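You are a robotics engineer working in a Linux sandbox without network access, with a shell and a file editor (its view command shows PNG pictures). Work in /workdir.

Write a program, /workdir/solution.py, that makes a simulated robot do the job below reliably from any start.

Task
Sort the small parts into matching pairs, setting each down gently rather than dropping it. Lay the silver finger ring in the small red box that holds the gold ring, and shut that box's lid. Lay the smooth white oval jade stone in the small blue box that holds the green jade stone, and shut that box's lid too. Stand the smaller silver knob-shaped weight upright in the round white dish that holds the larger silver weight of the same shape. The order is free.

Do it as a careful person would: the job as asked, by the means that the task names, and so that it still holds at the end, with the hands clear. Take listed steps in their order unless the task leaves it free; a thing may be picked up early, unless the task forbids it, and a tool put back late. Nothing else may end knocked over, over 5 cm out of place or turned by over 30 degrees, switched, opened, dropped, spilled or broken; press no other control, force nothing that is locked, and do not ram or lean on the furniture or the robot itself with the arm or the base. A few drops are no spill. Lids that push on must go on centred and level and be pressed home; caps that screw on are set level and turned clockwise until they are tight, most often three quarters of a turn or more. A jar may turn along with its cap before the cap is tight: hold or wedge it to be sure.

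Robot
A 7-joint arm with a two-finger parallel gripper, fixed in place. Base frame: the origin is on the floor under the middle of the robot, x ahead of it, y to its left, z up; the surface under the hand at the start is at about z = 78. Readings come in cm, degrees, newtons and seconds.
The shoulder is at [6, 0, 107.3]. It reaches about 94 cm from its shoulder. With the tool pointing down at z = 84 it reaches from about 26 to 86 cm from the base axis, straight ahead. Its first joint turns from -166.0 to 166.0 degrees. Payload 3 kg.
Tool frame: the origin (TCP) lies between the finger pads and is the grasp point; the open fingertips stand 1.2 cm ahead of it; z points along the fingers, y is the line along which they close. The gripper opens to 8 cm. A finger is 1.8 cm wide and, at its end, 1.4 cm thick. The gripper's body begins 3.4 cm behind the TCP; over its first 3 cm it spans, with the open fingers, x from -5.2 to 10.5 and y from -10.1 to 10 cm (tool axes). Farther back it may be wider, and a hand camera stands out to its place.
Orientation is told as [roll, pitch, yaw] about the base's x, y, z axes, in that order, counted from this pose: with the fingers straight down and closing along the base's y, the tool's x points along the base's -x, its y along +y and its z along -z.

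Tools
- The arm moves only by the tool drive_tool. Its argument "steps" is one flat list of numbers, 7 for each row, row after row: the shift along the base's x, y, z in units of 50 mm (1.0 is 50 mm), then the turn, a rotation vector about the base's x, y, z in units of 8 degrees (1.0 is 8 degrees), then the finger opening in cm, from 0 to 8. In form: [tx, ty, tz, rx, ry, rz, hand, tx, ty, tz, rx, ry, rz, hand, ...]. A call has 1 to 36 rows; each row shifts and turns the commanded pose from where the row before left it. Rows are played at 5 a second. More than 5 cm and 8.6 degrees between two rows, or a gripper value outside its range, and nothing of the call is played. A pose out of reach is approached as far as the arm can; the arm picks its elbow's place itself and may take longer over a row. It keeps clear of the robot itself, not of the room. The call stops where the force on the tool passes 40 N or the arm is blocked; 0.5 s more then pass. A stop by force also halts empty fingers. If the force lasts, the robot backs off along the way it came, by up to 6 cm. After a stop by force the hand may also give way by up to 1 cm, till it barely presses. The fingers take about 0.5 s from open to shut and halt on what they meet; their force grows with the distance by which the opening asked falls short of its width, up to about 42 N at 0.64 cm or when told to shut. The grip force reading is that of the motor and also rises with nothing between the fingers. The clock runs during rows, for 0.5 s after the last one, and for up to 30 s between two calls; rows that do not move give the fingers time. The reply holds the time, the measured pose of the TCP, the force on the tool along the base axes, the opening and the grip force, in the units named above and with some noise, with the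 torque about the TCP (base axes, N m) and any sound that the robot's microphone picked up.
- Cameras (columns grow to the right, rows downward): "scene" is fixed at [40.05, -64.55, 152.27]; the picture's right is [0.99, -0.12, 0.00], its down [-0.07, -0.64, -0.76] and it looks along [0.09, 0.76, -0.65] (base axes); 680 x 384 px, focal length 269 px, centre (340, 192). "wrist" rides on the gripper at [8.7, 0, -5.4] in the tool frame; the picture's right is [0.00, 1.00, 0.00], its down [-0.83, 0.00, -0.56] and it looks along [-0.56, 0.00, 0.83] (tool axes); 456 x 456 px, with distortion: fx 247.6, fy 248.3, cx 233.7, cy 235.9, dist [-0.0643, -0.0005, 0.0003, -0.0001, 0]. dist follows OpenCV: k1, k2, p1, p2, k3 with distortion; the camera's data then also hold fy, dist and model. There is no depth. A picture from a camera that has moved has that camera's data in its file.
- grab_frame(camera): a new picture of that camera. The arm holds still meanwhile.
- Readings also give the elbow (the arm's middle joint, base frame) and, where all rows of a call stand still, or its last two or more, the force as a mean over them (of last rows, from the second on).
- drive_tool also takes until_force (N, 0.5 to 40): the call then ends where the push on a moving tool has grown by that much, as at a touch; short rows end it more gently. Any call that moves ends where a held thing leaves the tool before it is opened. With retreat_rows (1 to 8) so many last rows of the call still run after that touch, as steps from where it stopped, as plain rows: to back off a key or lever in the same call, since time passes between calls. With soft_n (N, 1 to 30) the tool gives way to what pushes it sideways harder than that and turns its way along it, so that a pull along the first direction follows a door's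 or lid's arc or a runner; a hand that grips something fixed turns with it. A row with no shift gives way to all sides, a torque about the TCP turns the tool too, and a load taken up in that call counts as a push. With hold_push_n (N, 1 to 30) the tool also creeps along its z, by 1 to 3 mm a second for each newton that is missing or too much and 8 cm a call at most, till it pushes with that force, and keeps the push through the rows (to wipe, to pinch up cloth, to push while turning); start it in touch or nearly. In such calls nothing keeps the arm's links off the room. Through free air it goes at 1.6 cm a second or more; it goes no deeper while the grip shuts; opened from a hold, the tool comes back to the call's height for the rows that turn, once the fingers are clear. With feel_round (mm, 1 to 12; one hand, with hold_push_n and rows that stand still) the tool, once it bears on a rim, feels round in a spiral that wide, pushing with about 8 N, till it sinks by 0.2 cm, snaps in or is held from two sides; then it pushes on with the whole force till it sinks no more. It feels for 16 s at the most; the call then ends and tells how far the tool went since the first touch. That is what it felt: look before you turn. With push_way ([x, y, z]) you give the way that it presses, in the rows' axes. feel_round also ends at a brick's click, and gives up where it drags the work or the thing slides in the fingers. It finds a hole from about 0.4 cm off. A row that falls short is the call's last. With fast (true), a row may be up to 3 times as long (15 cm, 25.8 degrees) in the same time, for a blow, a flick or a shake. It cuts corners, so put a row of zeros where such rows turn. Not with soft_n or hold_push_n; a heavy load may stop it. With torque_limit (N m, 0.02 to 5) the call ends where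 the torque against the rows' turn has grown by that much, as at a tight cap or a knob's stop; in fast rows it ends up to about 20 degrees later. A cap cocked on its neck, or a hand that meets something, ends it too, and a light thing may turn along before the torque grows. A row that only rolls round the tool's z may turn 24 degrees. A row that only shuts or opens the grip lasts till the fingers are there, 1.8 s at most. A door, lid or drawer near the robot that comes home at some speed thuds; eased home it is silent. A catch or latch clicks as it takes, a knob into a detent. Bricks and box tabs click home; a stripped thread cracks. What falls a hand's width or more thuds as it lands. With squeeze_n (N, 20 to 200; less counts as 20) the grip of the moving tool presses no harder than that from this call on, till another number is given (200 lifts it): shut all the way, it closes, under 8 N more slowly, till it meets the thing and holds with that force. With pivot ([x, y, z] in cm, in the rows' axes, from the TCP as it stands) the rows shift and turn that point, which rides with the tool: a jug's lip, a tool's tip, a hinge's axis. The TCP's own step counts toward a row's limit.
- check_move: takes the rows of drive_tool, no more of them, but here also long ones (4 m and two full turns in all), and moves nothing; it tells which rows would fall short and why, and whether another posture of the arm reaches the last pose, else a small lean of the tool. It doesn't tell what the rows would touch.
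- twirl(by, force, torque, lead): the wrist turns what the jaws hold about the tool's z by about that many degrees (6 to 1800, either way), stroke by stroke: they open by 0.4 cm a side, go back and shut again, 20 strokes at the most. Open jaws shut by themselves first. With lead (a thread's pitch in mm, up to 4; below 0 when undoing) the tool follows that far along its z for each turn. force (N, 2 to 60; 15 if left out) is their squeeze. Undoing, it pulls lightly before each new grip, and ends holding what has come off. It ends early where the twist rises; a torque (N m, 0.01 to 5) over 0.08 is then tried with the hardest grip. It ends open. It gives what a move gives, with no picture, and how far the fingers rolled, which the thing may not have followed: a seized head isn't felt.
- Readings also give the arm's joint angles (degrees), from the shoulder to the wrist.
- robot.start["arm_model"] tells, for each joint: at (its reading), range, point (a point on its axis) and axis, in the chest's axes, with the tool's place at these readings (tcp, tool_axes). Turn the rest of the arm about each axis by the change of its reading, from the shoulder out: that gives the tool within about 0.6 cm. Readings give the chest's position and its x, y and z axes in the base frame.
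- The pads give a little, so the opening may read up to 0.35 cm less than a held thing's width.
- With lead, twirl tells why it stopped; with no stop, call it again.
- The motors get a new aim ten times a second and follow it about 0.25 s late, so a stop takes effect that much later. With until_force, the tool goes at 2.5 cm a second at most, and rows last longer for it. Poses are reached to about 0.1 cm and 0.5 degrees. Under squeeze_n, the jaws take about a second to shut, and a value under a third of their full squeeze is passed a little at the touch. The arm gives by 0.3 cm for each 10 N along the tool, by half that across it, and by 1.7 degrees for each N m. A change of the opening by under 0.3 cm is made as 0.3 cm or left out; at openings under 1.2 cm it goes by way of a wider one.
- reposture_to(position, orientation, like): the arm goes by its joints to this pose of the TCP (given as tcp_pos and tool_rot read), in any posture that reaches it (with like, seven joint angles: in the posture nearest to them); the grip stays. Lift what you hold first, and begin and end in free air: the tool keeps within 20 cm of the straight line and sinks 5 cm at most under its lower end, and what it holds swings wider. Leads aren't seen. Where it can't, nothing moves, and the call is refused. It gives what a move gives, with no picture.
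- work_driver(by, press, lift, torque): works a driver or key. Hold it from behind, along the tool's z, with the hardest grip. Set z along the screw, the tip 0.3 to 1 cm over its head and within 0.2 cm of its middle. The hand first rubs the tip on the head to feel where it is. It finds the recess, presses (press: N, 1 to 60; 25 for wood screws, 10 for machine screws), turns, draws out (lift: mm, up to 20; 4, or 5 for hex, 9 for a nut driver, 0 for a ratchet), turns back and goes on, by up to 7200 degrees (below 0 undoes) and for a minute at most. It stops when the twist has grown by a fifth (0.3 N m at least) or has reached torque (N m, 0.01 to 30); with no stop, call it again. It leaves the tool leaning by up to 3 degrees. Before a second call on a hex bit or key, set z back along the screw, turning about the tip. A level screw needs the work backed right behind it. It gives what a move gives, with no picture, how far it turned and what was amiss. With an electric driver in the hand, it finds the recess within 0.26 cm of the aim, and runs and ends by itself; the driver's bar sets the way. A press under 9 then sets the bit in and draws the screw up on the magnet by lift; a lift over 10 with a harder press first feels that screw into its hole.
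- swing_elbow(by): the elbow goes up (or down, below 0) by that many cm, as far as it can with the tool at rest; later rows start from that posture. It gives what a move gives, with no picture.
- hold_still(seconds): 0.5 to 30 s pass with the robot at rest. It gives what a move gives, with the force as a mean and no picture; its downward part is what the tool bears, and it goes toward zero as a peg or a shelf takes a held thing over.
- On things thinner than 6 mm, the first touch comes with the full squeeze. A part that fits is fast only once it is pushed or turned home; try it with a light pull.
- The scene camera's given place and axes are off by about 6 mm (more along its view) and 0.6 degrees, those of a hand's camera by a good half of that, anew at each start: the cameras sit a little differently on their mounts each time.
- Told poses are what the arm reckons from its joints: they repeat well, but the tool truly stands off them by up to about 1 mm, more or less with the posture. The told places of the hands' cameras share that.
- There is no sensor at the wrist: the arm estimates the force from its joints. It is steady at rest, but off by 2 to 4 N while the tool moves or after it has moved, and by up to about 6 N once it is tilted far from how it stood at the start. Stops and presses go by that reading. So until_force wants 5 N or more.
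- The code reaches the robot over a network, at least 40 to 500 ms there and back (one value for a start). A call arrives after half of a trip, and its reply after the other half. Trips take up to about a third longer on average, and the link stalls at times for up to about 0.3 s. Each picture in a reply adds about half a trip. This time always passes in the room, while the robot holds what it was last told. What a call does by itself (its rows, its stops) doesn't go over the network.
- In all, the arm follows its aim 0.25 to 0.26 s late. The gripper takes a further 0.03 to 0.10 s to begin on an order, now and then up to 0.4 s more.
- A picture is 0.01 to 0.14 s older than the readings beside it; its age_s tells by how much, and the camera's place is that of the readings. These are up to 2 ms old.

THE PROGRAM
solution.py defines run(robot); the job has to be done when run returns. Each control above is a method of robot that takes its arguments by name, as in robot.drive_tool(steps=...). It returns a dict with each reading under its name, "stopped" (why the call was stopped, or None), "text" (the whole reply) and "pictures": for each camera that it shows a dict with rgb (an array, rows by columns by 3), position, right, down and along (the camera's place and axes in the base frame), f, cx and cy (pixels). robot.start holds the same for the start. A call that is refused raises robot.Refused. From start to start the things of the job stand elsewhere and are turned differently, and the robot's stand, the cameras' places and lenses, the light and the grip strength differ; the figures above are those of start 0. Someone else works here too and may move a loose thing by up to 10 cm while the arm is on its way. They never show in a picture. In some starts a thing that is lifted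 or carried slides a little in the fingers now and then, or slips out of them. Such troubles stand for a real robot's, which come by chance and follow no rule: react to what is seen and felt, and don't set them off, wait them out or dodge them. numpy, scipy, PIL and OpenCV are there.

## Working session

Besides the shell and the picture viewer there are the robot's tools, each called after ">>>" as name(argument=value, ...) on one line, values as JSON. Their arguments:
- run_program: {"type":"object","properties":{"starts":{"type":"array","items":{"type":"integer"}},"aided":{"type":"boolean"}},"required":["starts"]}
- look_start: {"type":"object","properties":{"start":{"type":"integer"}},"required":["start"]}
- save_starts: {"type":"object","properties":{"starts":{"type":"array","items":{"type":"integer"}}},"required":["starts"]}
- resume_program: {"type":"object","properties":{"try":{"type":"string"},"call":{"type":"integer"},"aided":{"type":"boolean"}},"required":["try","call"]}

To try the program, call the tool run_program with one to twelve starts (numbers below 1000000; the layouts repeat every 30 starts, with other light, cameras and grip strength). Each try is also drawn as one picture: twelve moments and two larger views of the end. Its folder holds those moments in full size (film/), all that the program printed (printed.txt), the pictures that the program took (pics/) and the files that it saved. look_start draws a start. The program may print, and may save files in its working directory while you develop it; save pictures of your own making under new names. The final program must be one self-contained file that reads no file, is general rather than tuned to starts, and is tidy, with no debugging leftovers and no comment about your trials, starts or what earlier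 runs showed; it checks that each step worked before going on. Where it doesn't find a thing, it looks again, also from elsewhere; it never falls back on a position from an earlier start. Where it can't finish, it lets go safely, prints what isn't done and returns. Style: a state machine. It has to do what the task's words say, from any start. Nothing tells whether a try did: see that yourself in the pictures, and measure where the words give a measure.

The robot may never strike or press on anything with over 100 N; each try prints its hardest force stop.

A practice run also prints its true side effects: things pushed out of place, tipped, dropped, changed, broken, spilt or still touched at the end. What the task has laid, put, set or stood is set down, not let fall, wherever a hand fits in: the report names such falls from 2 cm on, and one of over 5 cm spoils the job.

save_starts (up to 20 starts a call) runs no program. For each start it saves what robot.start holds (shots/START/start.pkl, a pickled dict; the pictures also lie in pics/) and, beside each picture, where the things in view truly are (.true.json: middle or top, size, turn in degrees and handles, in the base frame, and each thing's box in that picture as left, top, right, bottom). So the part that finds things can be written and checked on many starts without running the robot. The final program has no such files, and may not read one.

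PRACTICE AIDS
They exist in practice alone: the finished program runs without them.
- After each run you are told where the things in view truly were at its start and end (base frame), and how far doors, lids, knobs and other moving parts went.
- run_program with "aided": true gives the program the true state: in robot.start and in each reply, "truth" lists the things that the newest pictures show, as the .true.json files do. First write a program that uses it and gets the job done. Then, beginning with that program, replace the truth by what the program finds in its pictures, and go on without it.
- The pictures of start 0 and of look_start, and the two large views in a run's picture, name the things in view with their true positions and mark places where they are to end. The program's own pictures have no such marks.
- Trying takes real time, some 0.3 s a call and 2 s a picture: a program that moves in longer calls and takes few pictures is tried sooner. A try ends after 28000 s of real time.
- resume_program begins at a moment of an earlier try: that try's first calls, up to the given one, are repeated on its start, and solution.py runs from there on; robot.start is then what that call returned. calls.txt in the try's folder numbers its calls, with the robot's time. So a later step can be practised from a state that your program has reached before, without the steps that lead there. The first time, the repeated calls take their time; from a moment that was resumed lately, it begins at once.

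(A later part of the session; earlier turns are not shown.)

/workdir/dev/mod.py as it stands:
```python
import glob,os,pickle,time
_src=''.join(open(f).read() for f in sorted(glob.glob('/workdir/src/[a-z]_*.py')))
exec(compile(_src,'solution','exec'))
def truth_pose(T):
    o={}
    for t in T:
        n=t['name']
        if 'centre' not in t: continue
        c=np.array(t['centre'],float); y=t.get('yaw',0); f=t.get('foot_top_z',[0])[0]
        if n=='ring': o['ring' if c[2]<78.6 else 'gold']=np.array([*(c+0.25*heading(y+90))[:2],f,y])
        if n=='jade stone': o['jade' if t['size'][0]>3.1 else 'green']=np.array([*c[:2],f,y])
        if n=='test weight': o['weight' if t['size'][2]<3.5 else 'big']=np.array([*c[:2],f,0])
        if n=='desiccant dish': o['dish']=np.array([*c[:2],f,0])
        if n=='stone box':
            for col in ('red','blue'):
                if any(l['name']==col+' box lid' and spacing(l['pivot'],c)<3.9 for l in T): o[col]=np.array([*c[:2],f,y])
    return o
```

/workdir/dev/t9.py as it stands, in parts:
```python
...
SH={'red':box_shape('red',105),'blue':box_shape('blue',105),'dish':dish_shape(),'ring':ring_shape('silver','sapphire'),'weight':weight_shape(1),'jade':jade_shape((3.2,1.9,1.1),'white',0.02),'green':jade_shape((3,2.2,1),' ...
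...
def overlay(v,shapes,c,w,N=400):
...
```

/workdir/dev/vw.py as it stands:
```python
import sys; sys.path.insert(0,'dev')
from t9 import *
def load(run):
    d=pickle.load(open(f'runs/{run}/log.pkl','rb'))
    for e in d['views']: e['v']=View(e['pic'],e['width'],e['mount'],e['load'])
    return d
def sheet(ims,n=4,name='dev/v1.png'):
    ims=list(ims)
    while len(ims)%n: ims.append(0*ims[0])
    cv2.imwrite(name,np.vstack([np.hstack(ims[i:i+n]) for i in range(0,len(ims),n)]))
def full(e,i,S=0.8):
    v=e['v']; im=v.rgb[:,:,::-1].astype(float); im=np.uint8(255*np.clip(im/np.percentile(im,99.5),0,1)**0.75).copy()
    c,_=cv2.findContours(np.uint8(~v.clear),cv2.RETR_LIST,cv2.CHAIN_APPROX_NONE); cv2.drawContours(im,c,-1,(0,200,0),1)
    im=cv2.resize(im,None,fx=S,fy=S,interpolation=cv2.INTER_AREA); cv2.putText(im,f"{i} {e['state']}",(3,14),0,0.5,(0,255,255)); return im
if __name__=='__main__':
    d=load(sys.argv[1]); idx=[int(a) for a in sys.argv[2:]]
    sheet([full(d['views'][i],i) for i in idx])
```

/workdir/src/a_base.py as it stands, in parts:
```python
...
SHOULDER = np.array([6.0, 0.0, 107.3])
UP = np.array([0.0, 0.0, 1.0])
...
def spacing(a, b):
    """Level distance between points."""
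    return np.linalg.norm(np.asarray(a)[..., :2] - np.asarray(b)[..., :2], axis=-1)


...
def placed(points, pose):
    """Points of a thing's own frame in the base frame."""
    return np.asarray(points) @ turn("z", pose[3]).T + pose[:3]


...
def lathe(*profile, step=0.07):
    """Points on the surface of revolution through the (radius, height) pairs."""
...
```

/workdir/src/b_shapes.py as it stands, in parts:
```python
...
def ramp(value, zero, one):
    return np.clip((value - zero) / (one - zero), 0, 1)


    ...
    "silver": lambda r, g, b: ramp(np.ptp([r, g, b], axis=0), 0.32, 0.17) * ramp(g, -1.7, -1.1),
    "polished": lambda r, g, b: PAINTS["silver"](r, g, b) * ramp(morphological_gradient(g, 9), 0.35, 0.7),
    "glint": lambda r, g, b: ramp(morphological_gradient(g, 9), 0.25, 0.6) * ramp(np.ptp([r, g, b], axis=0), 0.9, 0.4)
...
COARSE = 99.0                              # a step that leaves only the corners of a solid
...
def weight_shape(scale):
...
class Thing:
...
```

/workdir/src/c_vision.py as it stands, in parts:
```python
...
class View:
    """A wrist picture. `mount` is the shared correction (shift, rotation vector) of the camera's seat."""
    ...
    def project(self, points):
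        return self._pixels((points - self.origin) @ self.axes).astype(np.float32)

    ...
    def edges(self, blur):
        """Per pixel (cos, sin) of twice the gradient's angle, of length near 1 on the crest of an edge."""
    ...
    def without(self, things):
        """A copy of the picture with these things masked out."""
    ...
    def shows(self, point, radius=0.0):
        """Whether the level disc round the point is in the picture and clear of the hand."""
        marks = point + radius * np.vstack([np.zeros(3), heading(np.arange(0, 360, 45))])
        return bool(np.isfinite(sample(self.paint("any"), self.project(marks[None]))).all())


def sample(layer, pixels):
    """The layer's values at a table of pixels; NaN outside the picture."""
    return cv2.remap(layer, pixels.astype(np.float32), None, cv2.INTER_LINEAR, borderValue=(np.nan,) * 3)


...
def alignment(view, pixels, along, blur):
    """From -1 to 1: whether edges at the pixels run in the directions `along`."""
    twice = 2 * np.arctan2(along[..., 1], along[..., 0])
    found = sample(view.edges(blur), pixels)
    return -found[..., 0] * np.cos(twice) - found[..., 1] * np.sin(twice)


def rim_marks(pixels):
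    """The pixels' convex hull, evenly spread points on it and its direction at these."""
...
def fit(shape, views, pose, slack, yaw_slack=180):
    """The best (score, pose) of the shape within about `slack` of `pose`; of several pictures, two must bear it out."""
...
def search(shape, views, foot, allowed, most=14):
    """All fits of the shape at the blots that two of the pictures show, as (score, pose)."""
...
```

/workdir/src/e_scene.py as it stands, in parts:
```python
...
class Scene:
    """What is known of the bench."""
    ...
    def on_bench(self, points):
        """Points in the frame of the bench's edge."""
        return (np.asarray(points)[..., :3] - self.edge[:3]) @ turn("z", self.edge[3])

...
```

```bash
cd /workdir && cat > dev/mkw.py <<'E'
"""crops round weights (positives) and round false candidates -> dev/wdata.pkl"""
import sys; sys.path.insert(0,'dev')
from vw import *
from multiprocessing import Pool
def crop(v,c,half=4.5):
    uv=v.project(np.asarray(c,float)); h=int(min(130,half*v.focal[0]/np.linalg.norm(c-v.origin)*1.2))+8
    x0,y0=max(0,int(uv[0])-h),max(0,int(uv[1])-h); x1,y1=int(uv[0])+h,int(uv[1])+h
    o=copy.copy(v); o.rgb=v.rgb[y0:y1,x0:x1].copy(); o.smooth=v.smooth[y0:y1,x0:x1].astype(np.float16); o.clear=v.clear[y0:y1,x0:x1].copy(); o.centre=v.centre-[x0,y0]; o.layers={}
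    return o.__dict__
def one(run):
    try: d=pickle.load(open(f'runs/{run}/log.pkl','rb')); d['views']
    except Exception: return []
    out=[]; W=SH['weight']; V=[]
    for i,e in enumerate(d['views']):
        if 'raw' not in e or not e['raw']: continue
        v=View(e['pic'],e['width'],e['mount'],e['load']); T=e['truth']
        for t in e['raw']:
            if t['name']=='test weight' and 'centre' in t and abs(t.get('tilt',0))<5 and t['foot_top_z'][0]<78.6:
                p=np.array([*t['centre'][:2],t['foot_top_z'][0],0]); big=max(t['size'])>3.5
                if v.shows(p[:3]+2.6*UP,0.8) and np.linalg.norm(p[:3]-v.origin)<45:
                    indish='dish' in T and spacing(p,T['dish'])<4
                    out.append(dict(run=run,i=i,state=e['state'],kind='big' if big else 'in' if indish else 'pos',pose=p,v=crop(v,p[:3]+1.6*UP),T=T))
        if e['state'] in('survey','seek') and i>2: V.append((i,v,T))
    views=[v for _,v,_ in V[:26]]; T=V[min(len(V),26)-1][2] if V else {}
    if 'edge' in d and views:
        sc=Scene(); sc.edge=d['edge']
        ok=lambda s:(sc.on_bench(s)[:,1]>-1)&(spacing(s,SHOULDER)<93)
        finds=sorted(search(W,views,78.2,ok),key=lambda f:-f[0])
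        ws=[o['pose'] for o in out]; n=0
        for s,p in finds:
            if all(spacing(p,w)>2.0 for w in ws) and n<8:
                n+=1
                for i,v,_ in V:
                    if v.shows(p[:3]+2.6*UP,0.8) and spacing(p,v.origin)<25: out.append(dict(run=run,i=i,state='',kind='neg',pose=p,v=crop(v,p[:3]+1.6*UP),T=None))
    return out
if __name__=='__main__':
    runs=sorted(r for r in os.listdir('runs') if r[:3]>='025')
    with Pool(2) as P: R=P.map(one,runs,1)
    R=[x for r in R for x in r]; pickle.dump(R,open('dev/wdata.pkl','wb'))
    import collections; print(collections.Counter(x['kind'] for x in R))
E
time python dev/mkw.py; ls -la dev/wdata.pkl
```

```text
Counter({'neg': 3031, 'big': 779, 'pos': 672, 'in': 66})
-rw-r--r-- 1 agent agent 700824805 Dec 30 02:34 dev/wdata.pkl
real	3m20.902s
user	6m32.345s
sys	0m3.479s
```

```bash
cd /workdir && cat > dev/wd.py <<'E'
import sys; sys.path.insert(0,'dev')
from vw import *
R=pickle.load(open('dev/wdata.pkl','rb'))
def mk(x):
    v=View.__new__(View); v.__dict__.update(x['v']); v.smooth=v.smooth.astype(np.float32); v.layers={}; return v
def dist(x): return np.linalg.norm(x['pose'][:3]+2.6*UP-x['v']['origin'])
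E
cat > dev/t41.py <<'E'
from wd import *
import random
random.seed(1)
P=[x for x in R if x['kind']=='pos' and dist(x)<24]
print(len(P))
for x in P: x['s'],x['q']=fit(SH['weight'],[mk(x)],x['pose'],0.3,0)
print(np.percentile([x['s'] for x in P],[1,5,10,25,50,75]).round(2))
P.sort(key=lambda x:x['s'])
ims=[]
for x in P[:48:2]+P[60::len(P)//12][:8]:
    im=overlay(mk(x),[],x['pose'][:3]+1.6*UP,2.3,N=150); cv2.putText(im,f"{x['s']:.2f} {x['run'][9:]}/{x['i']} d{dist(x):.0f}",(2,145),0,0.4,(0,255,0)); ims.append(im)
N=[x for x in R if x['kind']=='neg' and dist(x)<24]
for x in N: x['s'],x['q']=fit(SH['weight'],[mk(x)],x['pose'],0.3,0)
print(len(N),np.percentile([x['s'] for x in N],[50,90,99,100]).round(2))
N.sort(key=lambda x:-x['s'])
for x in N[:32:2]:
    im=overlay(mk(x),[],x['pose'][:3]+1.6*UP,2.3,N=150); cv2.putText(im,f"{x['s']:.2f} {x['run'][9:]}/{x['i']} d{dist(x):.0f}",(2,145),0,0.4,(0,0,255)); ims.append(im)
sheet(ims,8)
E
cd /workdir && PYTHONPATH=dev python dev/t41.py
```

```text
Traceback (most recent call last):
  File "/workdir/dev/t41.py", line 1, in <module>
    from wd import *
  File "/workdir/dev/wd.py", line 2, in <module>
    from vw import *
  File "/workdir/dev/vw.py", line 2, in <module>
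    from t9 import *
  File "/workdir/dev/t9.py", line 2, in <module>
    from mod import *
  File "/workdir/dev/mod.py", line 3, in <module>
    exec(compile(_src,'solution','exec'))
    ~~~~^^^^^^^^^^^^^^^^^^^^^^^^^^^^^^^^^
  File "solution", line 15, in <module>
    for col in ('red','blue'):
    
ModuleNotFoundError: No module named 'cv2'
```

View /workdir/dev/v1.png

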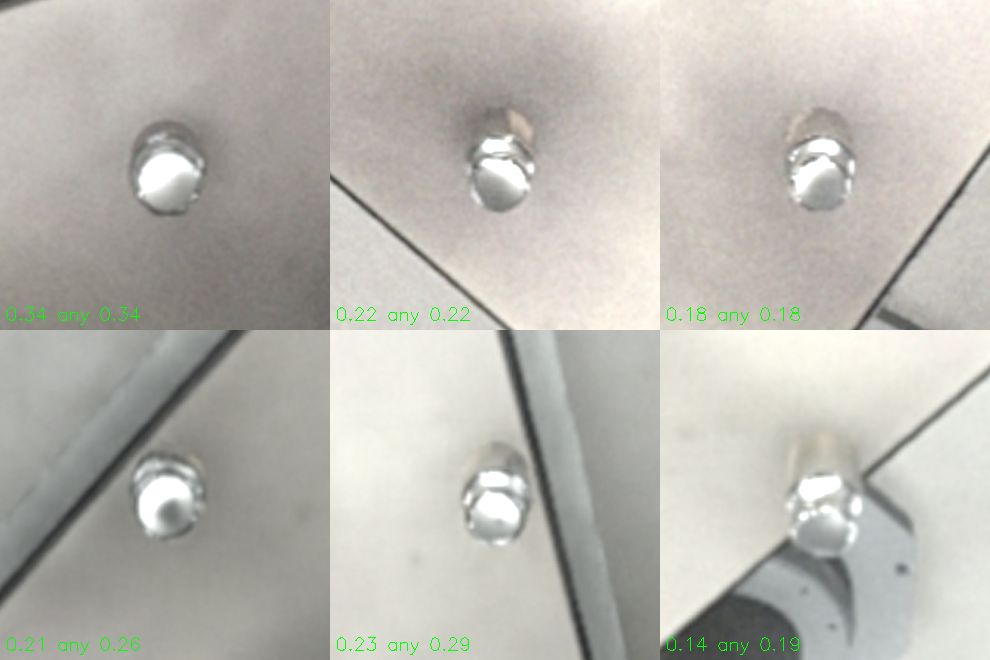

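```bash
cd /workdir && python dev/t41.py
```

```text
305
[0.01 0.14 0.21 0.25 0.31 0.39]
1532 [0.13 0.18 0.25 0.37]
```

View /workdir/dev/v1.png

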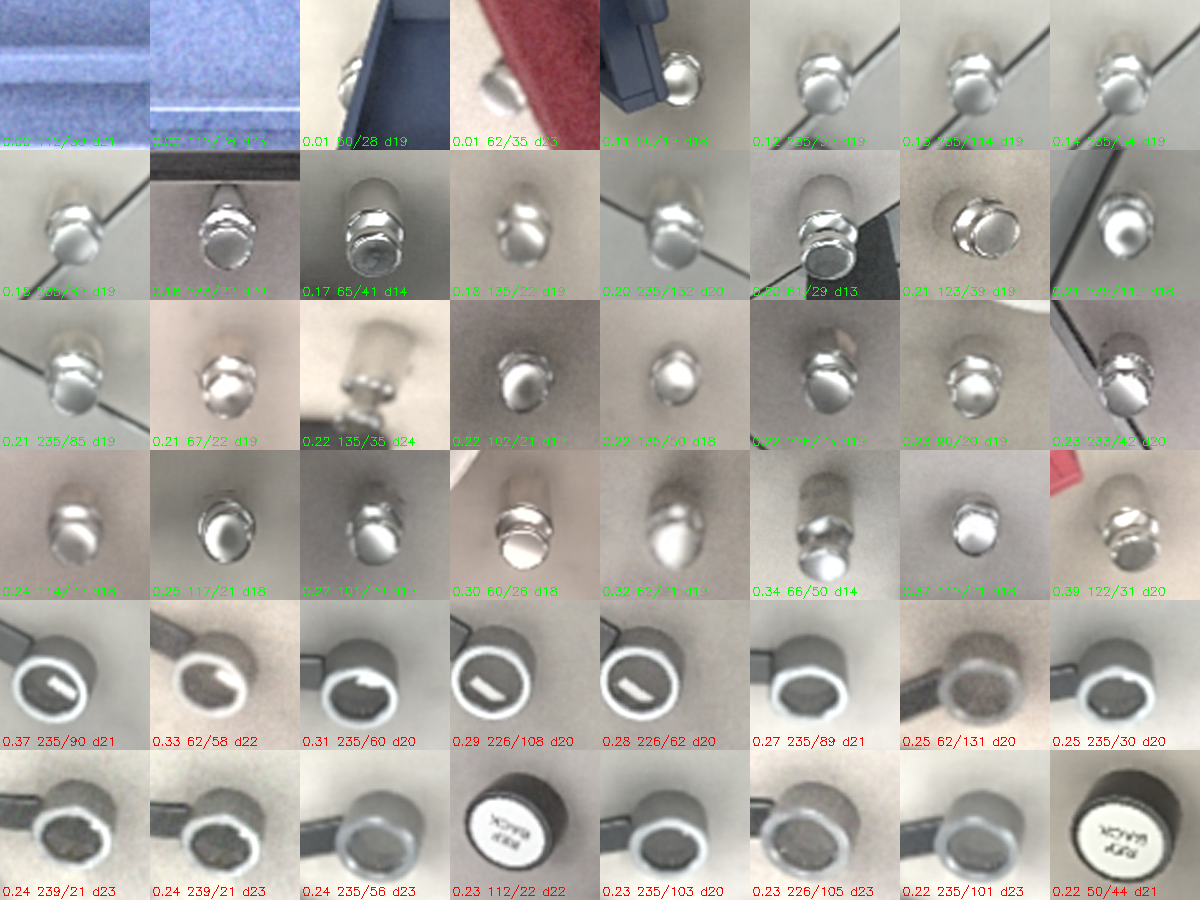

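```bash
cd /workdir && cat > dev/t42.py <<'E'
from wd import *
from scipy.ndimage import median_filter
W=SH['weight']
def feats(x):
    v=mk(x); s,pose=fit(W,[v],x['pose'],0.3,0); hulls=[]; f={'s':s}
    g=np.log(v.smooth+0.05)[...,1].astype(np.float32); g[~v.clear]=np.nan
    allp=rim_marks(np.vstack([v.project(placed(so,pose)) for so,*_ in W.solids]))[1]; c=allp.mean(0)
    ring=sample(g,(c+1.6*(allp-c))[None])[0]; bg=np.nanmedian(ring); f['bg']=bg
    r2=sample(g,(c+1.3*(allp-c))[None])[0]; f['ringsd']=np.nanmean(np.minimum(np.abs(r2-bg),0.5)); f['ringdark']=np.nanmean(r2<bg-0.25)
    f['ringedge']=np.nanmean(np.hypot(*sample(v.edges(1),(c+1.3*(allp-c))[None])[0].T[:2]))
    for k,(so,paint,scale) in enumerate(W.solids):
        hull,points,along=rim_marks(v.project(placed(so,pose)))
        free=np.array([all(cv2.pointPolygonTest(o,tuple(p),True)<-0.5 for o in hulls) for p in points]); hulls.append(hull)
        if free.any():
            f[f'e{k}']=np.nanmean(alignment(v,points[free][None],along[free],0)); m=points.mean(0)
            ins=sample(g,(m+0.8*(points[free]-m))[None])[0]-bg
            f[f'b{k}']=np.nanmean(ins); f[f'mx{k}']=np.nanpercentile(ins,85); f[f'mn{k}']=np.nanpercentile(ins,15)
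            f[f'p{k}']=np.nanmean(sample(v.paint(paint),(m+0.8*(points[free]-m))[None]))
        if k==0: f['core']=np.nanmean(sample(g,(m+0.4*(points-m))[None])[0]-bg)
    return f
import warnings; warnings.simplefilter('ignore')
P=[feats(x) for x in R if x['kind']=='pos' and 16<dist(x)<26]; P=[f for f in P if f['s']>0.08]
N=[feats(x) for x in R if x['kind']=='neg' and 16<dist(x)<26]; N=[f for f in N if f['s']>0.14]
print(len(P),len(N))
for k in P[5]:
    a,b=(np.array([f.get(k,np.nan) for f in F]) for F in (P,N)); a,b=a[np.isfinite(a)],b[np.isfinite(b)]
    print(f'{k:9s} auc {(a[:,None]>b).mean():.2f}  pos',np.percentile(a,[2,10,50,90,98]).round(2),' neg',np.percentile(b,[2,10,50,90,98]).round(2))
E
python dev/t42.py
```

```text
277 668
s         auc 0.95  pos [0.14 0.22 0.31 0.44 0.51]  neg [0.14 0.14 0.16 0.21 0.25]
bg        auc 0.65  pos [-0.55 -0.43 -0.18 -0.    0.07]  neg [-0.53 -0.48 -0.3  -0.07  0.01]
ringsd    auc 0.04  pos [0.05 0.06 0.1  0.17 0.23]  neg [0.14 0.17 0.24 0.31 0.34]
ringdark  auc 0.12  pos [0.   0.   0.06 0.25 0.34]  neg [0.07 0.12 0.22 0.34 0.53]
ringedge  auc 0.05  pos [0.19 0.21 0.25 0.32 0.37]  neg [0.27 0.32 0.37 0.41 0.46]
e0        auc 0.82  pos [0.14 0.25 0.43 0.68 0.74]  neg [0.11 0.19 0.28 0.37 0.48]
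b0        auc 0.29  pos [-0.74 -0.6   0.07  0.46  0.58]  neg [-0.8  -0.55  0.41  0.6   0.7 ]
mx0       auc 0.45  pos [-0.61 -0.42  0.44  0.77  0.92]  neg [-0.69 -0.43  0.51  0.68  0.75]
mn0       auc 0.21  pos [-0.91 -0.75 -0.3   0.11  0.41]  neg [-0.93 -0.71  0.29  0.52  0.67]
p0        auc 0.93  pos [0.64 0.76 0.94 1.   1.  ]  neg [0.43 0.49 0.62 0.82 0.94]
core      auc 0.34  pos [-0.87 -0.73  0.03  0.53  0.67]  neg [-0.89 -0.64  0.41  0.58  0.72]
e1        auc 0.35  pos [0.11 0.16 0.26 0.4  0.46]  neg [0.14 0.21 0.32 0.47 0.62]
b1        auc 0.24  pos [-0.45 -0.36 -0.04  0.21  0.38]  neg [-0.72 -0.5   0.37  0.57  0.69]
mx1       auc 0.29  pos [-0.22 -0.12  0.24  0.53  0.71]  neg [-0.61 -0.33  0.5   0.67  0.74]
mn1       auc 0.24  pos [-0.74 -0.63 -0.29 -0.05  0.05]  neg [-0.92 -0.72  0.23  0.44  0.64]
p1        auc 0.89  pos [0.67 0.76 0.93 1.   1.  ]  neg [0.5  0.54 0.67 0.88 0.99]
e2        auc 0.35  pos [0.13 0.18 0.28 0.39 0.46]  neg [0.02 0.14 0.35 0.53 0.57]
b2        auc 0.34  pos [-0.41 -0.27 -0.    0.23  0.4 ]  neg [-0.53 -0.36  0.28  0.56  0.63]
mx2       auc 0.40  pos [-0.25 -0.01  0.35  0.65  0.8 ]  neg [-0.39 -0.13  0.5   0.65  0.73]
mn2       auc 0.37  pos [-0.72 -0.57 -0.26 -0.03  0.1 ]  neg [-0.85 -0.64  0.07  0.49  0.58]
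p2        auc 0.90  pos [0.76 0.85 0.97 1.   1.  ]  neg [0.49 0.58 0.78 0.9  1.  ]
e3        auc 0.86  pos [0.11 0.2  0.43 0.58 0.66]  neg [-0.03  0.05  0.22  0.32  0.44]
b3        auc 0.61  pos [-0.57 -0.46 -0.31 -0.14 -0.01]  neg [-0.91 -0.74 -0.4   0.24  0.49]
mx3       auc 0.20  pos [-0.4  -0.35 -0.21 -0.02  0.23]  neg [-0.6  -0.3   0.15  0.54  0.58]
mn3       auc 0.79  pos [-0.74 -0.61 -0.42 -0.24 -0.17]  neg [-1.36 -1.26 -0.74 -0.01  0.44]
p3        auc 0.60  pos [1. 1. 1. 1. 1.]  neg [0.4  0.51 0.98 1.   1.  ]
```

```bash
cd /workdir && cat > dev/t43.py <<'E'
from wd import *
import warnings; warnings.simplefilter('ignore')
import mod
from multiprocessing import Pool
PA=mod.PAINTS
def mg(g,n): return cv2.morphologyEx(g,cv2.MORPH_GRADIENT,np.ones((n,n)))
def shape(ground='bench',top='polished',body='silver',drop=(),scale=1.0,ins=0.8):
    t,knob,b=[(0.58,3.22)],[(0.73,3.12),(0.73,2.9)],[(0.89,2.2),(0.89,0)]
    solids=[(lathe(*part,step=COARSE)*scale,body if part is b else top,ins) for k,part in enumerate((t,knob,b[:1],b)) if k not in drop]
    return replace(weight_shape(scale),solids=solids,ground=ground)
for n,(a,b) in {'1':(0.2,0.08),'2':(0.3,0.12),'3':(0.15,0.06)}.items():
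    PA['plain'+n]=lambda r,g,bb,a=a,b=b: ramp(mg(g,3),a,b)
    PA['bplain'+n]=lambda r,g,bb,a=a,b=b: ramp(mg(g,3),a,b)*PA['bench'](r,g,bb)
PA['pol5']=lambda r,g,b: PA['silver'](r,g,b)*ramp(mg(g,5),0.15,0.4)
PA['pol7']=lambda r,g,b: PA['silver'](r,g,b)*ramp(mg(g,7),0.25,0.5)
PA['pol9']=lambda r,g,b: PA['silver'](r,g,b)*ramp(mg(g,9),0.3,0.55)
PA['polx']=lambda r,g,b: PA['silver'](r,g,b)*ramp(mg(g,7),0.25,0.5)*ramp(mg(g,13),1.7,1.3)
PA['silv2']=lambda r,g,b: PA['silver'](r,g,b)*ramp(mg(g,3),0.45,0.25)
VAR={'base':{}, 'plain1':dict(ground='plain1'),'plain2':dict(ground='plain2'),'plain3':dict(ground='plain3'),'bplain1':dict(ground='bplain1'),
 'pol5':dict(ground='bplain1',top='pol5'),'pol7':dict(ground='bplain1',top='pol7'),'pol9':dict(ground='bplain1',top='pol9'),'polx':dict(ground='bplain1',top='polx'),'silv2':dict(ground='bplain1',body='silv2'),
 'drop1':dict(ground='bplain1',drop=(1,)),'drop2':dict(ground='bplain1',drop=(2,))}
P=[x for x in R if x['kind']=='pos' and 16<dist(x)<26]; P=[x for x in P if fit(SH['weight'],[mk(x)],x['pose'],0.3,0)[0]>0.08]
N=[x for x in R if x['kind']=='neg' and 16<dist(x)<26][::2]
def ev(name):
    sh=shape(**VAR[name]); a,b=(np.array([fit(sh,[mk(x)],x['pose'],0.3,0)[0] for x in F]) for F in (P,N))
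    t=np.percentile(b,99)
    return f'{name:8s} pos {np.percentile(a,[1,3,10,25,50]).round(3)} neg {np.percentile(b,[50,90,99,100]).round(3)} miss@99 {(a<t).mean():.3f} p10/n99 {np.percentile(a,10)/t:.2f}'
if __name__=='__main__':
    with Pool(2) as Q:
        for l in Q.imap(ev,list(VAR)): print(l,flush=True)
E
time python dev/t43.py
```

```text
base     pos [0.126 0.15  0.215 0.245 0.309] neg [0.126 0.18  0.237 0.358] miss@99 0.191 p10/n99 0.91
plain1   pos [0.095 0.142 0.182 0.235 0.298] neg [0.07  0.109 0.159 0.206] miss@99 0.058 p10/n99 1.14
plain2   pos [0.101 0.154 0.189 0.243 0.305] neg [0.088 0.13  0.214 0.234] miss@99 0.141 p10/n99 0.88
plain3   pos [0.089 0.137 0.174 0.218 0.272] neg [0.058 0.093 0.129 0.194] miss@99 0.029 p10/n99 1.35
bplain1  pos [0.095 0.14  0.179 0.232 0.298] neg [0.064 0.1   0.137 0.205] miss@99 0.029 p10/n99 1.31
pol5     pos [0.109 0.146 0.179 0.243 0.292] neg [0.067 0.102 0.134 0.193] miss@99 0.025 p10/n99 1.34
pol7     pos [0.111 0.147 0.185 0.25  0.305] neg [0.069 0.105 0.14  0.202] miss@99 0.029 p10/n99 1.32
pol9     pos [0.115 0.147 0.19  0.259 0.315] neg [0.074 0.112 0.162 0.205] miss@99 0.040 p10/n99 1.17
polx     pos [0.111 0.136 0.174 0.24  0.297] neg [0.052 0.091 0.136 0.202] miss@99 0.032 p10/n99 1.29
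silv2    pos [0.094 0.126 0.168 0.228 0.284] neg [0.049 0.083 0.137 0.179] miss@99 0.036 p10/n99 1.23
drop1    pos [0.096 0.144 0.201 0.256 0.321] neg [0.061 0.096 0.127 0.175] miss@99 0.022 p10/n99 1.59
drop2    pos [0.096 0.122 0.184 0.238 0.305] neg [0.068 0.103 0.153 0.195] miss@99 0.047 p10/n99 1.21
real	1m7.243s
user	2m8.280s
sys	0m0.471s
```

```bash
cd /workdir && cat > dev/t44.py <<'E'
from t43 import *
def build(p,scale=1.0,ground='G'):
    PA['G']=lambda r,g,b: ramp(mg(g,3),p['g0'],p['g0']*0.4)*PA['bench'](r,g,b)
    PA['T']=lambda r,g,b: PA['silver'](r,g,b)*ramp(mg(g,int(p['n'])),p['t0'],p['t0']+p['tw'])
    parts=[[(p['r0'],p['h0'])]]+([[(p['r1'],3.12),(p['r1'],2.9)]] if p['knob'] else [])+[[(p['r2'],p['h2'])],[(0.89,p['h2']),(0.89,0)]]
    return replace(weight_shape(scale),ground=ground,solids=[(lathe(*q,step=COARSE)*scale,'silver' if q is parts[-1] else 'T',p['ins']) for q in parts])
N2=[x for x in R if x['kind']=='neg' and 16<dist(x)<26]
s0=shape(ground='bplain1',top='pol9'); N2=sorted(N2,key=lambda x:-fit(s0,[mk(x)],x['pose'],0.3,0)[0])[:260]
B=[x for x in R if x['kind']=='big' and 14<dist(x)<24][::3]; I=[x for x in R if x['kind']=='in' and dist(x)<24]
def ev2(p):
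    sh=build(p); fa=[fit(sh,[mk(x)],x['pose'],0.3,0) for x in P]; a=np.array([f[0] for f in fa]); err=np.array([spacing(f[1],x['pose']) for f,x in zip(fa,P)])
    b=np.array([fit(sh,[mk(x)],x['pose'],0.3,0)[0] for x in N2])
    la,lb=np.sort(np.log(a+0.01))[2:40],np.sort(np.log(b+0.01))[-30:]
    return la.mean()-lb.mean(), f'pos {np.percentile(a,[1,3,10,25,50]).round(3)} neg {np.sort(b)[[-30,-10,-3,-1]].round(3)} err {np.percentile(err,[50,90,98]).round(2)}'
if __name__=='__main__':
    p=dict(g0=0.17,n=5,t0=0.15,tw=0.25,r0=0.58,h0=3.22,r1=0.73,knob=0,r2=0.89,h2=2.2,ins=0.8)
    steps=dict(g0=0.03,n=2,t0=0.06,tw=0.08,r0=0.05,h0=0.08,r2=0.06,h2=0.12,ins=0.1)
    with Pool(2) as Q:
        best,txt=ev2(p); print(round(best,3),txt)
        for it in range(2):
            for k,s in steps.items():
                c=[{**p,k:round(p[k]+e*s,3)} for e in(-1,1)]; r=Q.map(ev2,c); j=int(r[1][0]>r[0][0])
                print(k,[(q[k],round(v[0],3)) for q,v in zip(c,r)],flush=True)
                if r[j][0]>best+0.005: best,p=r[j][0],c[j]; print('   ->',r[j][1])
    print(p)
E
time python dev/t44.py
```

```text
0.275 pos [0.118 0.143 0.193 0.246 0.309] neg [0.119 0.137 0.139 0.156] err [0.09 0.17 0.23]
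g0 [(0.14, np.float64(0.3)), (0.2, np.float64(0.231))]
   -> pos [0.113 0.134 0.181 0.231 0.29 ] neg [0.105 0.122 0.136 0.148] err [0.09 0.17 0.22]
n [(3, np.float64(0.155)), (7, np.float64(0.226))]
t0 [(0.09, np.float64(0.27)), (0.21, np.float64(0.303))]
tw [(0.17, np.float64(0.297)), (0.33, np.float64(0.292))]
r0 [(0.53, np.float64(0.257)), (0.63, np.float64(0.286))]
h0 [(3.14, np.float64(0.252)), (3.3, np.float64(0.313))]
   -> pos [0.118 0.141 0.176 0.235 0.292] neg [0.105 0.119 0.135 0.148] err [0.09 0.17 0.22]
r2 [(0.83, np.float64(0.241)), (0.95, np.float64(0.286))]
h2 [(2.08, np.float64(0.346)), (2.32, np.float64(0.278))]
   -> pos [0.117 0.14  0.174 0.229 0.289] neg [0.098 0.113 0.138 0.141] err [0.09 0.17 0.21]
ins [(0.7, np.float64(0.393)), (0.9, np.float64(0.296))]
   -> pos [0.118 0.135 0.169 0.219 0.279] neg [0.089 0.099 0.116 0.142] err [0.09 0.18 0.22]
g0 [(0.11, np.float64(0.41)), (0.17, np.float64(0.361))]
   -> pos [0.098 0.118 0.149 0.182 0.242] neg [0.076 0.086 0.104 0.12 ] err [0.1  0.17 0.22]
n [(3, np.float64(0.156)), (7, np.float64(0.312))]
t0 [(0.09, np.float64(0.388)), (0.21, np.float64(0.405))]
tw [(0.17, np.float64(0.41)), (0.33, np.float64(0.403))]
r0 [(0.53, np.float64(0.351)), (0.63, np.float64(0.374))]
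h0 [(3.22, np.float64(0.377)), (3.38, np.float64(0.41))]
r2 [(0.83, np.float64(0.351)), (0.95, np.float64(0.322))]
h2 [(1.96, np.float64(0.42)), (2.2, np.float64(0.364))]
   -> pos [0.098 0.113 0.144 0.176 0.236] neg [0.073 0.081 0.103 0.109] err [0.1  0.18 0.24]
ins [(0.6, np.float64(0.403)), (0.8, np.float64(0.385))]
{'g0': 0.11, 'n': 5, 't0': 0.15, 'tw': 0.25, 'r0': 0.58, 'h0': 3.3, 'r1': 0.73, 'knob': 0, 'r2': 0.89, 'h2': 1.96, 'ins': 0.7}
real	1m40.802s
user	2m53.845s
sys	0m0.499s
```

```bash
cd /workdir && cat > dev/t45.py <<'E'
from t44 import *
import collections
def groups(kind):
    G=collections.defaultdict(list)
    for x in R:
        if x['kind']==kind and dist(x)>15.5: G[(x['run'],tuple(x['pose'][:2].round(0)))].append(x)
    out=[]
    for k,xs in G.items():
        xs=sorted(xs,key=lambda x:x['i'])
        for j in range(0,len(xs)-1):
            g=xs[j:j+3]
            if len(g)>1 and g[-1]['i']-g[0]['i']<=3 and max(dist(x) for x in g)<22.5 and spacing(g[0]['v']['origin'],g[1]['v']['origin'])>4: out.append(g)
    return out
GP,GN=groups('pos'),groups('neg'); print(len(GP),len(GN))
def run(a):
    name,p=a
    sh=SH['weight'] if p is None else build(p)
    out=name
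    for foot in(78.2,78.0):
        A,Bn=(np.array([fit(sh,[mk(x) for x in g],np.array([*g[0]['pose'][:2],foot,0]),0.5,0)[0] for g in G]) for G in(GP,GN))
        out+=f'\n  foot {foot} pos {np.sort(A)[:14].round(2)} med {np.median(A):.2f} neg {np.sort(Bn)[::-1][:6].round(3)}'
    for kind,S,sc in(('big',B,1.24),('in',I,1.0)):
        s2=replace(weight_shape(sc),ground='any') if p is None else build(p,sc,'any'); res=[]
        for x in S:
            if 'dish' not in x['T']: continue
            v=mk(x)
            if kind=='in':
                if 'big' not in x['T']: continue
                v=v.without([Thing('b',[],x['T']['big'],SH['big'])])
            s,q=fit(s2,[v],x['T']['dish']+[0,0,0.4,0],2.3); res.append((s,spacing(q,x['pose'])))
        res=np.array(res); ok=res[:,1]<0.4
        out+=f'\n  {kind} n {len(res)} wrong {np.sort(res[~ok,0])[::-1].round(2)[:8]} right {np.percentile(res[ok,0],[0,3,10,50]).round(2)} err {np.percentile(res[ok,1],[50,95]).round(2)}'
    return out
p1=dict(g0=0.15,n=5,t0=0.15,tw=0.25,r0=0.58,h0=3.27,r1=0.73,knob=0,r2=0.89,h2=2.1,ins=0.7)
with Pool(2) as Q:
    for l in Q.imap(run,[('old',None),('p1',p1),('p1+knob',{**p1,'knob':1}),('p1 ins.8',{**p1,'ins':0.8,'h0':3.22})]): print(l,flush=True)
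E
time python dev/t45.py
```

```text
56 280
old
  foot 78.2 pos [0.14 0.14 0.15 0.17 0.17 0.17 0.17 0.18 0.18 0.19 0.2  0.2  0.2  0.2 ] med 0.26 neg [0.332 0.324 0.314 0.294 0.281 0.253]
  foot 78.0 pos [0.18 0.19 0.19 0.2  0.21 0.21 0.21 0.21 0.21 0.21 0.22 0.22 0.23 0.23] med 0.26 neg [0.328 0.32  0.31  0.283 0.279 0.247]
  big n 84 wrong [0.16] right [0.12 0.17 0.21 0.29] err [0.08 0.2 ]
  in n 47 wrong [] right [0.1  0.17 0.21 0.28] err [0.07 0.18]
p1
  foot 78.2 pos [0.11 0.11 0.11 0.13 0.14 0.14 0.14 0.15 0.15 0.15 0.15 0.16 0.16 0.17] med 0.22 neg [0.114 0.112 0.111 0.107 0.104 0.103]
  foot 78.0 pos [0.13 0.13 0.14 0.14 0.14 0.15 0.15 0.15 0.15 0.15 0.15 0.16 0.19 0.2 ] med 0.23 neg [0.112 0.112 0.107 0.106 0.101 0.1  ]
  big n 84 wrong [0.21 0.2  0.18 0.18 0.15 0.15 0.14 0.12] right [0.12 0.15 0.16 0.25] err [0.14 0.32]
  in n 47 wrong [] right [0.14 0.16 0.2  0.27] err [0.1  0.19]
p1+knob
  foot 78.2 pos [0.1  0.12 0.12 0.12 0.12 0.13 0.13 0.14 0.14 0.16 0.17 0.17 0.18 0.19] med 0.21 neg [0.115 0.114 0.111 0.108 0.106 0.105]
  foot 78.0 pos [0.12 0.13 0.13 0.13 0.13 0.13 0.14 0.15 0.15 0.17 0.17 0.18 0.18 0.19] med 0.22 neg [0.112 0.109 0.105 0.104 0.103 0.102]
  big n 84 wrong [0.25 0.19 0.18 0.14 0.12 0.09] right [0.14 0.15 0.17 0.24] err [0.13 0.32]
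  in n 47 wrong [0.15] right [0.14 0.15 0.19 0.24] err [0.09 0.19]
p1 ins.8
  foot 78.2 pos [0.11 0.13 0.13 0.14 0.14 0.15 0.15 0.15 0.16 0.16 0.17 0.19 0.19 0.2 ] med 0.25 neg [0.119 0.115 0.115 0.112 0.111 0.109]
  foot 78.0 pos [0.12 0.14 0.14 0.14 0.14 0.15 0.15 0.15 0.16 0.18 0.18 0.19 0.21 0.21] med 0.24 neg [0.115 0.114 0.113 0.111 0.109 0.107]
  big n 84 wrong [0.24 0.16 0.14 0.14 0.13] right [0.15 0.18 0.2  0.26] err [0.12 0.29]
  in n 47 wrong [] right [0.14 0.21 0.25 0.34] err [0.07 0.19]
real	1m1.608s
user	1m37.579s
sys	0m1.299s
```

```bash
cd /workdir && sed -i '$d' dev/t45.py && sed -i '$d' dev/t45.py && cat >> dev/t45.py <<'E'
p0={**p1,'knob':1,'h0':3.22,'h2':2.2,'ins':0.8}
if __name__=='__main__':
  with Pool(2) as Q:
    for l in Q.imap(run,[('oldgeo',p0),('oldgeo n9',{**p0,'n':9,'t0':0.35,'tw':0.35}),('oldgeo n7',{**p0,'n':7,'t0':0.25,'tw':0.3}),('noknob',{**p0,'knob':0}),('noknob n7',{**p0,'knob':0,'n':7,'t0':0.25,'tw':0.3}),('noknob n9',{**p0,'knob':0,'n':9,'t0':0.35,'tw':0.35})]): print(l,flush=True)
E
time python dev/t45.py
```

```text
56 280
oldgeo
  foot 78.2 pos [0.09 0.12 0.12 0.12 0.13 0.14 0.15 0.15 0.15 0.16 0.17 0.19 0.19 0.19] med 0.24 neg [0.127 0.125 0.122 0.12  0.119 0.117]
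  foot 78.0 pos [0.14 0.14 0.14 0.14 0.14 0.15 0.16 0.16 0.17 0.17 0.19 0.2  0.2  0.21] med 0.24 neg [0.125 0.122 0.118 0.116 0.115 0.114]
  big n 84 wrong [0.15] right [0.13 0.18 0.19 0.26] err [0.12 0.24]
  in n 47 wrong [] right [0.16 0.21 0.23 0.28] err [0.07 0.16]
oldgeo n9
  foot 78.2 pos [0.11 0.11 0.12 0.13 0.13 0.13 0.13 0.14 0.14 0.15 0.17 0.18 0.18 0.19] med 0.23 neg [0.159 0.154 0.15  0.148 0.143 0.141]
  foot 78.0 pos [0.13 0.14 0.14 0.15 0.16 0.16 0.16 0.17 0.17 0.18 0.19 0.19 0.2  0.2 ] med 0.24 neg [0.144 0.142 0.142 0.141 0.135 0.132]
  big n 84 wrong [0.16] right [0.12 0.17 0.21 0.29] err [0.08 0.2 ]
  in n 47 wrong [] right [0.1  0.17 0.21 0.28] err [0.07 0.18]
oldgeo n7
  foot 78.2 pos [0.11 0.11 0.12 0.13 0.13 0.13 0.14 0.14 0.14 0.16 0.17 0.18 0.19 0.19] med 0.24 neg [0.144 0.138 0.134 0.133 0.133 0.132]
  foot 78.0 pos [0.14 0.15 0.15 0.15 0.16 0.16 0.16 0.17 0.18 0.18 0.19 0.2  0.2  0.21] med 0.25 neg [0.132 0.126 0.124 0.122 0.118 0.116]
  big n 84 wrong [0.28 0.14] right [0.12 0.19 0.21 0.29] err [0.09 0.22]
  in n 47 wrong [] right [0.13 0.21 0.23 0.29] err [0.07 0.18]
noknob
  foot 78.2 pos [0.08 0.12 0.12 0.13 0.13 0.14 0.14 0.15 0.15 0.17 0.17 0.19 0.19 0.2 ] med 0.25 neg [0.128 0.117 0.116 0.115 0.114 0.114]
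  foot 78.0 pos [0.11 0.14 0.15 0.15 0.15 0.15 0.15 0.15 0.17 0.18 0.19 0.19 0.21 0.21] med 0.25 neg [0.123 0.117 0.113 0.111 0.11  0.11 ]
  big n 84 wrong [0.15 0.13 0.13] right [0.14 0.18 0.2  0.27] err [0.12 0.29]
  in n 47 wrong [0.14] right [0.19 0.24 0.25 0.33] err [0.08 0.17]
noknob n7
  foot 78.2 pos [0.08 0.1  0.11 0.13 0.13 0.13 0.14 0.14 0.15 0.16 0.17 0.18 0.19 0.2 ] med 0.25 neg [0.138 0.134 0.131 0.127 0.124 0.123]
  foot 78.0 pos [0.14 0.15 0.15 0.15 0.15 0.15 0.16 0.16 0.18 0.19 0.2  0.2  0.21 0.21] med 0.25 neg [0.134 0.129 0.125 0.119 0.117 0.116]
  big n 84 wrong [0.16 0.14 0.13] right [0.12 0.18 0.22 0.29] err [0.11 0.24]
  in n 47 wrong [0.12] right [0.21 0.22 0.26 0.35] err [0.07 0.17]
noknob n9
  foot 78.2 pos [0.08 0.09 0.11 0.11 0.12 0.13 0.13 0.14 0.14 0.15 0.17 0.17 0.19 0.19] med 0.24 neg [0.14  0.134 0.133 0.124 0.124 0.12 ]
  foot 78.0 pos [0.13 0.14 0.15 0.15 0.16 0.16 0.16 0.16 0.17 0.19 0.19 0.2  0.21 0.21] med 0.25 neg [0.135 0.131 0.12  0.118 0.118 0.114]
  big n 84 wrong [0.17 0.16 0.13] right [0.1  0.16 0.21 0.29] err [0.1  0.24]
  in n 47 wrong [0.11] right [0.17 0.19 0.23 0.35] err [0.08 0.23]
real	1m17.959s
user	2m11.637s
sys	0m2.232s
```

```bash
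cd /workdir && cat > dev/t46.py <<'E'
import glob,re,numpy as np,collections
for name in ('silver ring','white jade','small weight','red box','blue box','white dish','gold ring','green jade','large weight'):
    T,F=[],[]
    for r in sorted(glob.glob('runs/02[89]*')+glob.glob('runs/03*')):
        for l in open(r+'/log.txt'):
            m=re.match(rf'  find {name} (OK|NO) ([-\d.]+) tilt (\d+) .* next (\S+) err \[([-\d.]+), ([-\d.]+)',l)
            if m:
                s=float(m[2]); (T if np.hypot(float(m[5]),float(m[6]))<0.6 else F).append((s,m[1],r[9:]))
                if m[4]!='-' and np.hypot(float(m[5]),float(m[6]))<0.6 and 'box' not in name: F.append((float(m[4]),'nx',r[9:]))
    print(name,len(T),'true low',sorted(T)[:5],'\n    false high',sorted(F)[::-1][:5])
E
python dev/t46.py | sed "s/'//g; s/start//g"
```

```text
silver ring 114 true low [(0.07, NO, 109), (0.23, OK, 102), (0.23, OK, 122), (0.24, OK, 233), (0.26, OK, 109)] 
    false high [(0.15, nx, 220), (0.12, nx, 236), (0.12, NO, 114), (0.1, NO, 114), (0.1, NO, 114)]
white jade 116 true low [(0.33, OK, 236), (0.42, OK, 109), (0.44, OK, 108), (0.44, OK, 117), (0.44, OK, 127)] 
    false high [(0.25, nx, 236), (0.23, nx, 109), (0.22, nx, 228), (0.22, nx, 103), (0.22, nx, 101)]
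small weight 173 true low [(0.11, NO, 233), (0.12, NO, 235), (0.14, NO, 235), (0.14, NO, 235), (0.14, NO, 235)] 
    false high [(0.21, OK, 127), (0.19, NO, 226), (0.17, NO, 226), (0.15, NO, 235), (0.15, NO, 127)]
red box 131 true low [(0.38, OK, 122), (0.44, OK, 101), (0.44, OK, 220), (0.45, OK, 102), (0.45, OK, 108)] 
    false high []
blue box 131 true low [(0.4, OK, 96), (0.47, OK, 228), (0.47, OK, 236), (0.48, OK, 108), (0.48, OK, 109)] 
    false high [(0.24, OK, 96), (0.04, NO, 96)]
white dish 79 true low [(0.48, OK, 118), (0.49, OK, 135), (0.49, OK, 51), (0.5, OK, 220), (0.5, OK, 228)] 
    false high [(0.34, nx, 118), (0.33, nx, 239), (0.32, nx, 102), (0.31, nx, 51), (0.31, nx, 235)]
gold ring 80 true low [(0.15, NO, 117), (0.15, NO, 239), (0.16, NO, 108), (0.23, OK, 220), (0.24, OK, 103)] 
    false high []
green jade 78 true low [(0.3, OK, 235), (0.32, OK, 108), (0.32, OK, 112), (0.32, OK, 114), (0.32, OK, 118)] 
    false high [(0.0, NO, 96)]
large weight 110 true low [(0.1, NO, 235), (0.1, NO, 235), (0.12, NO, 103), (0.14, NO, 235), (0.14, NO, 235)] 
    false high [(0.26, OK, 235)]
```

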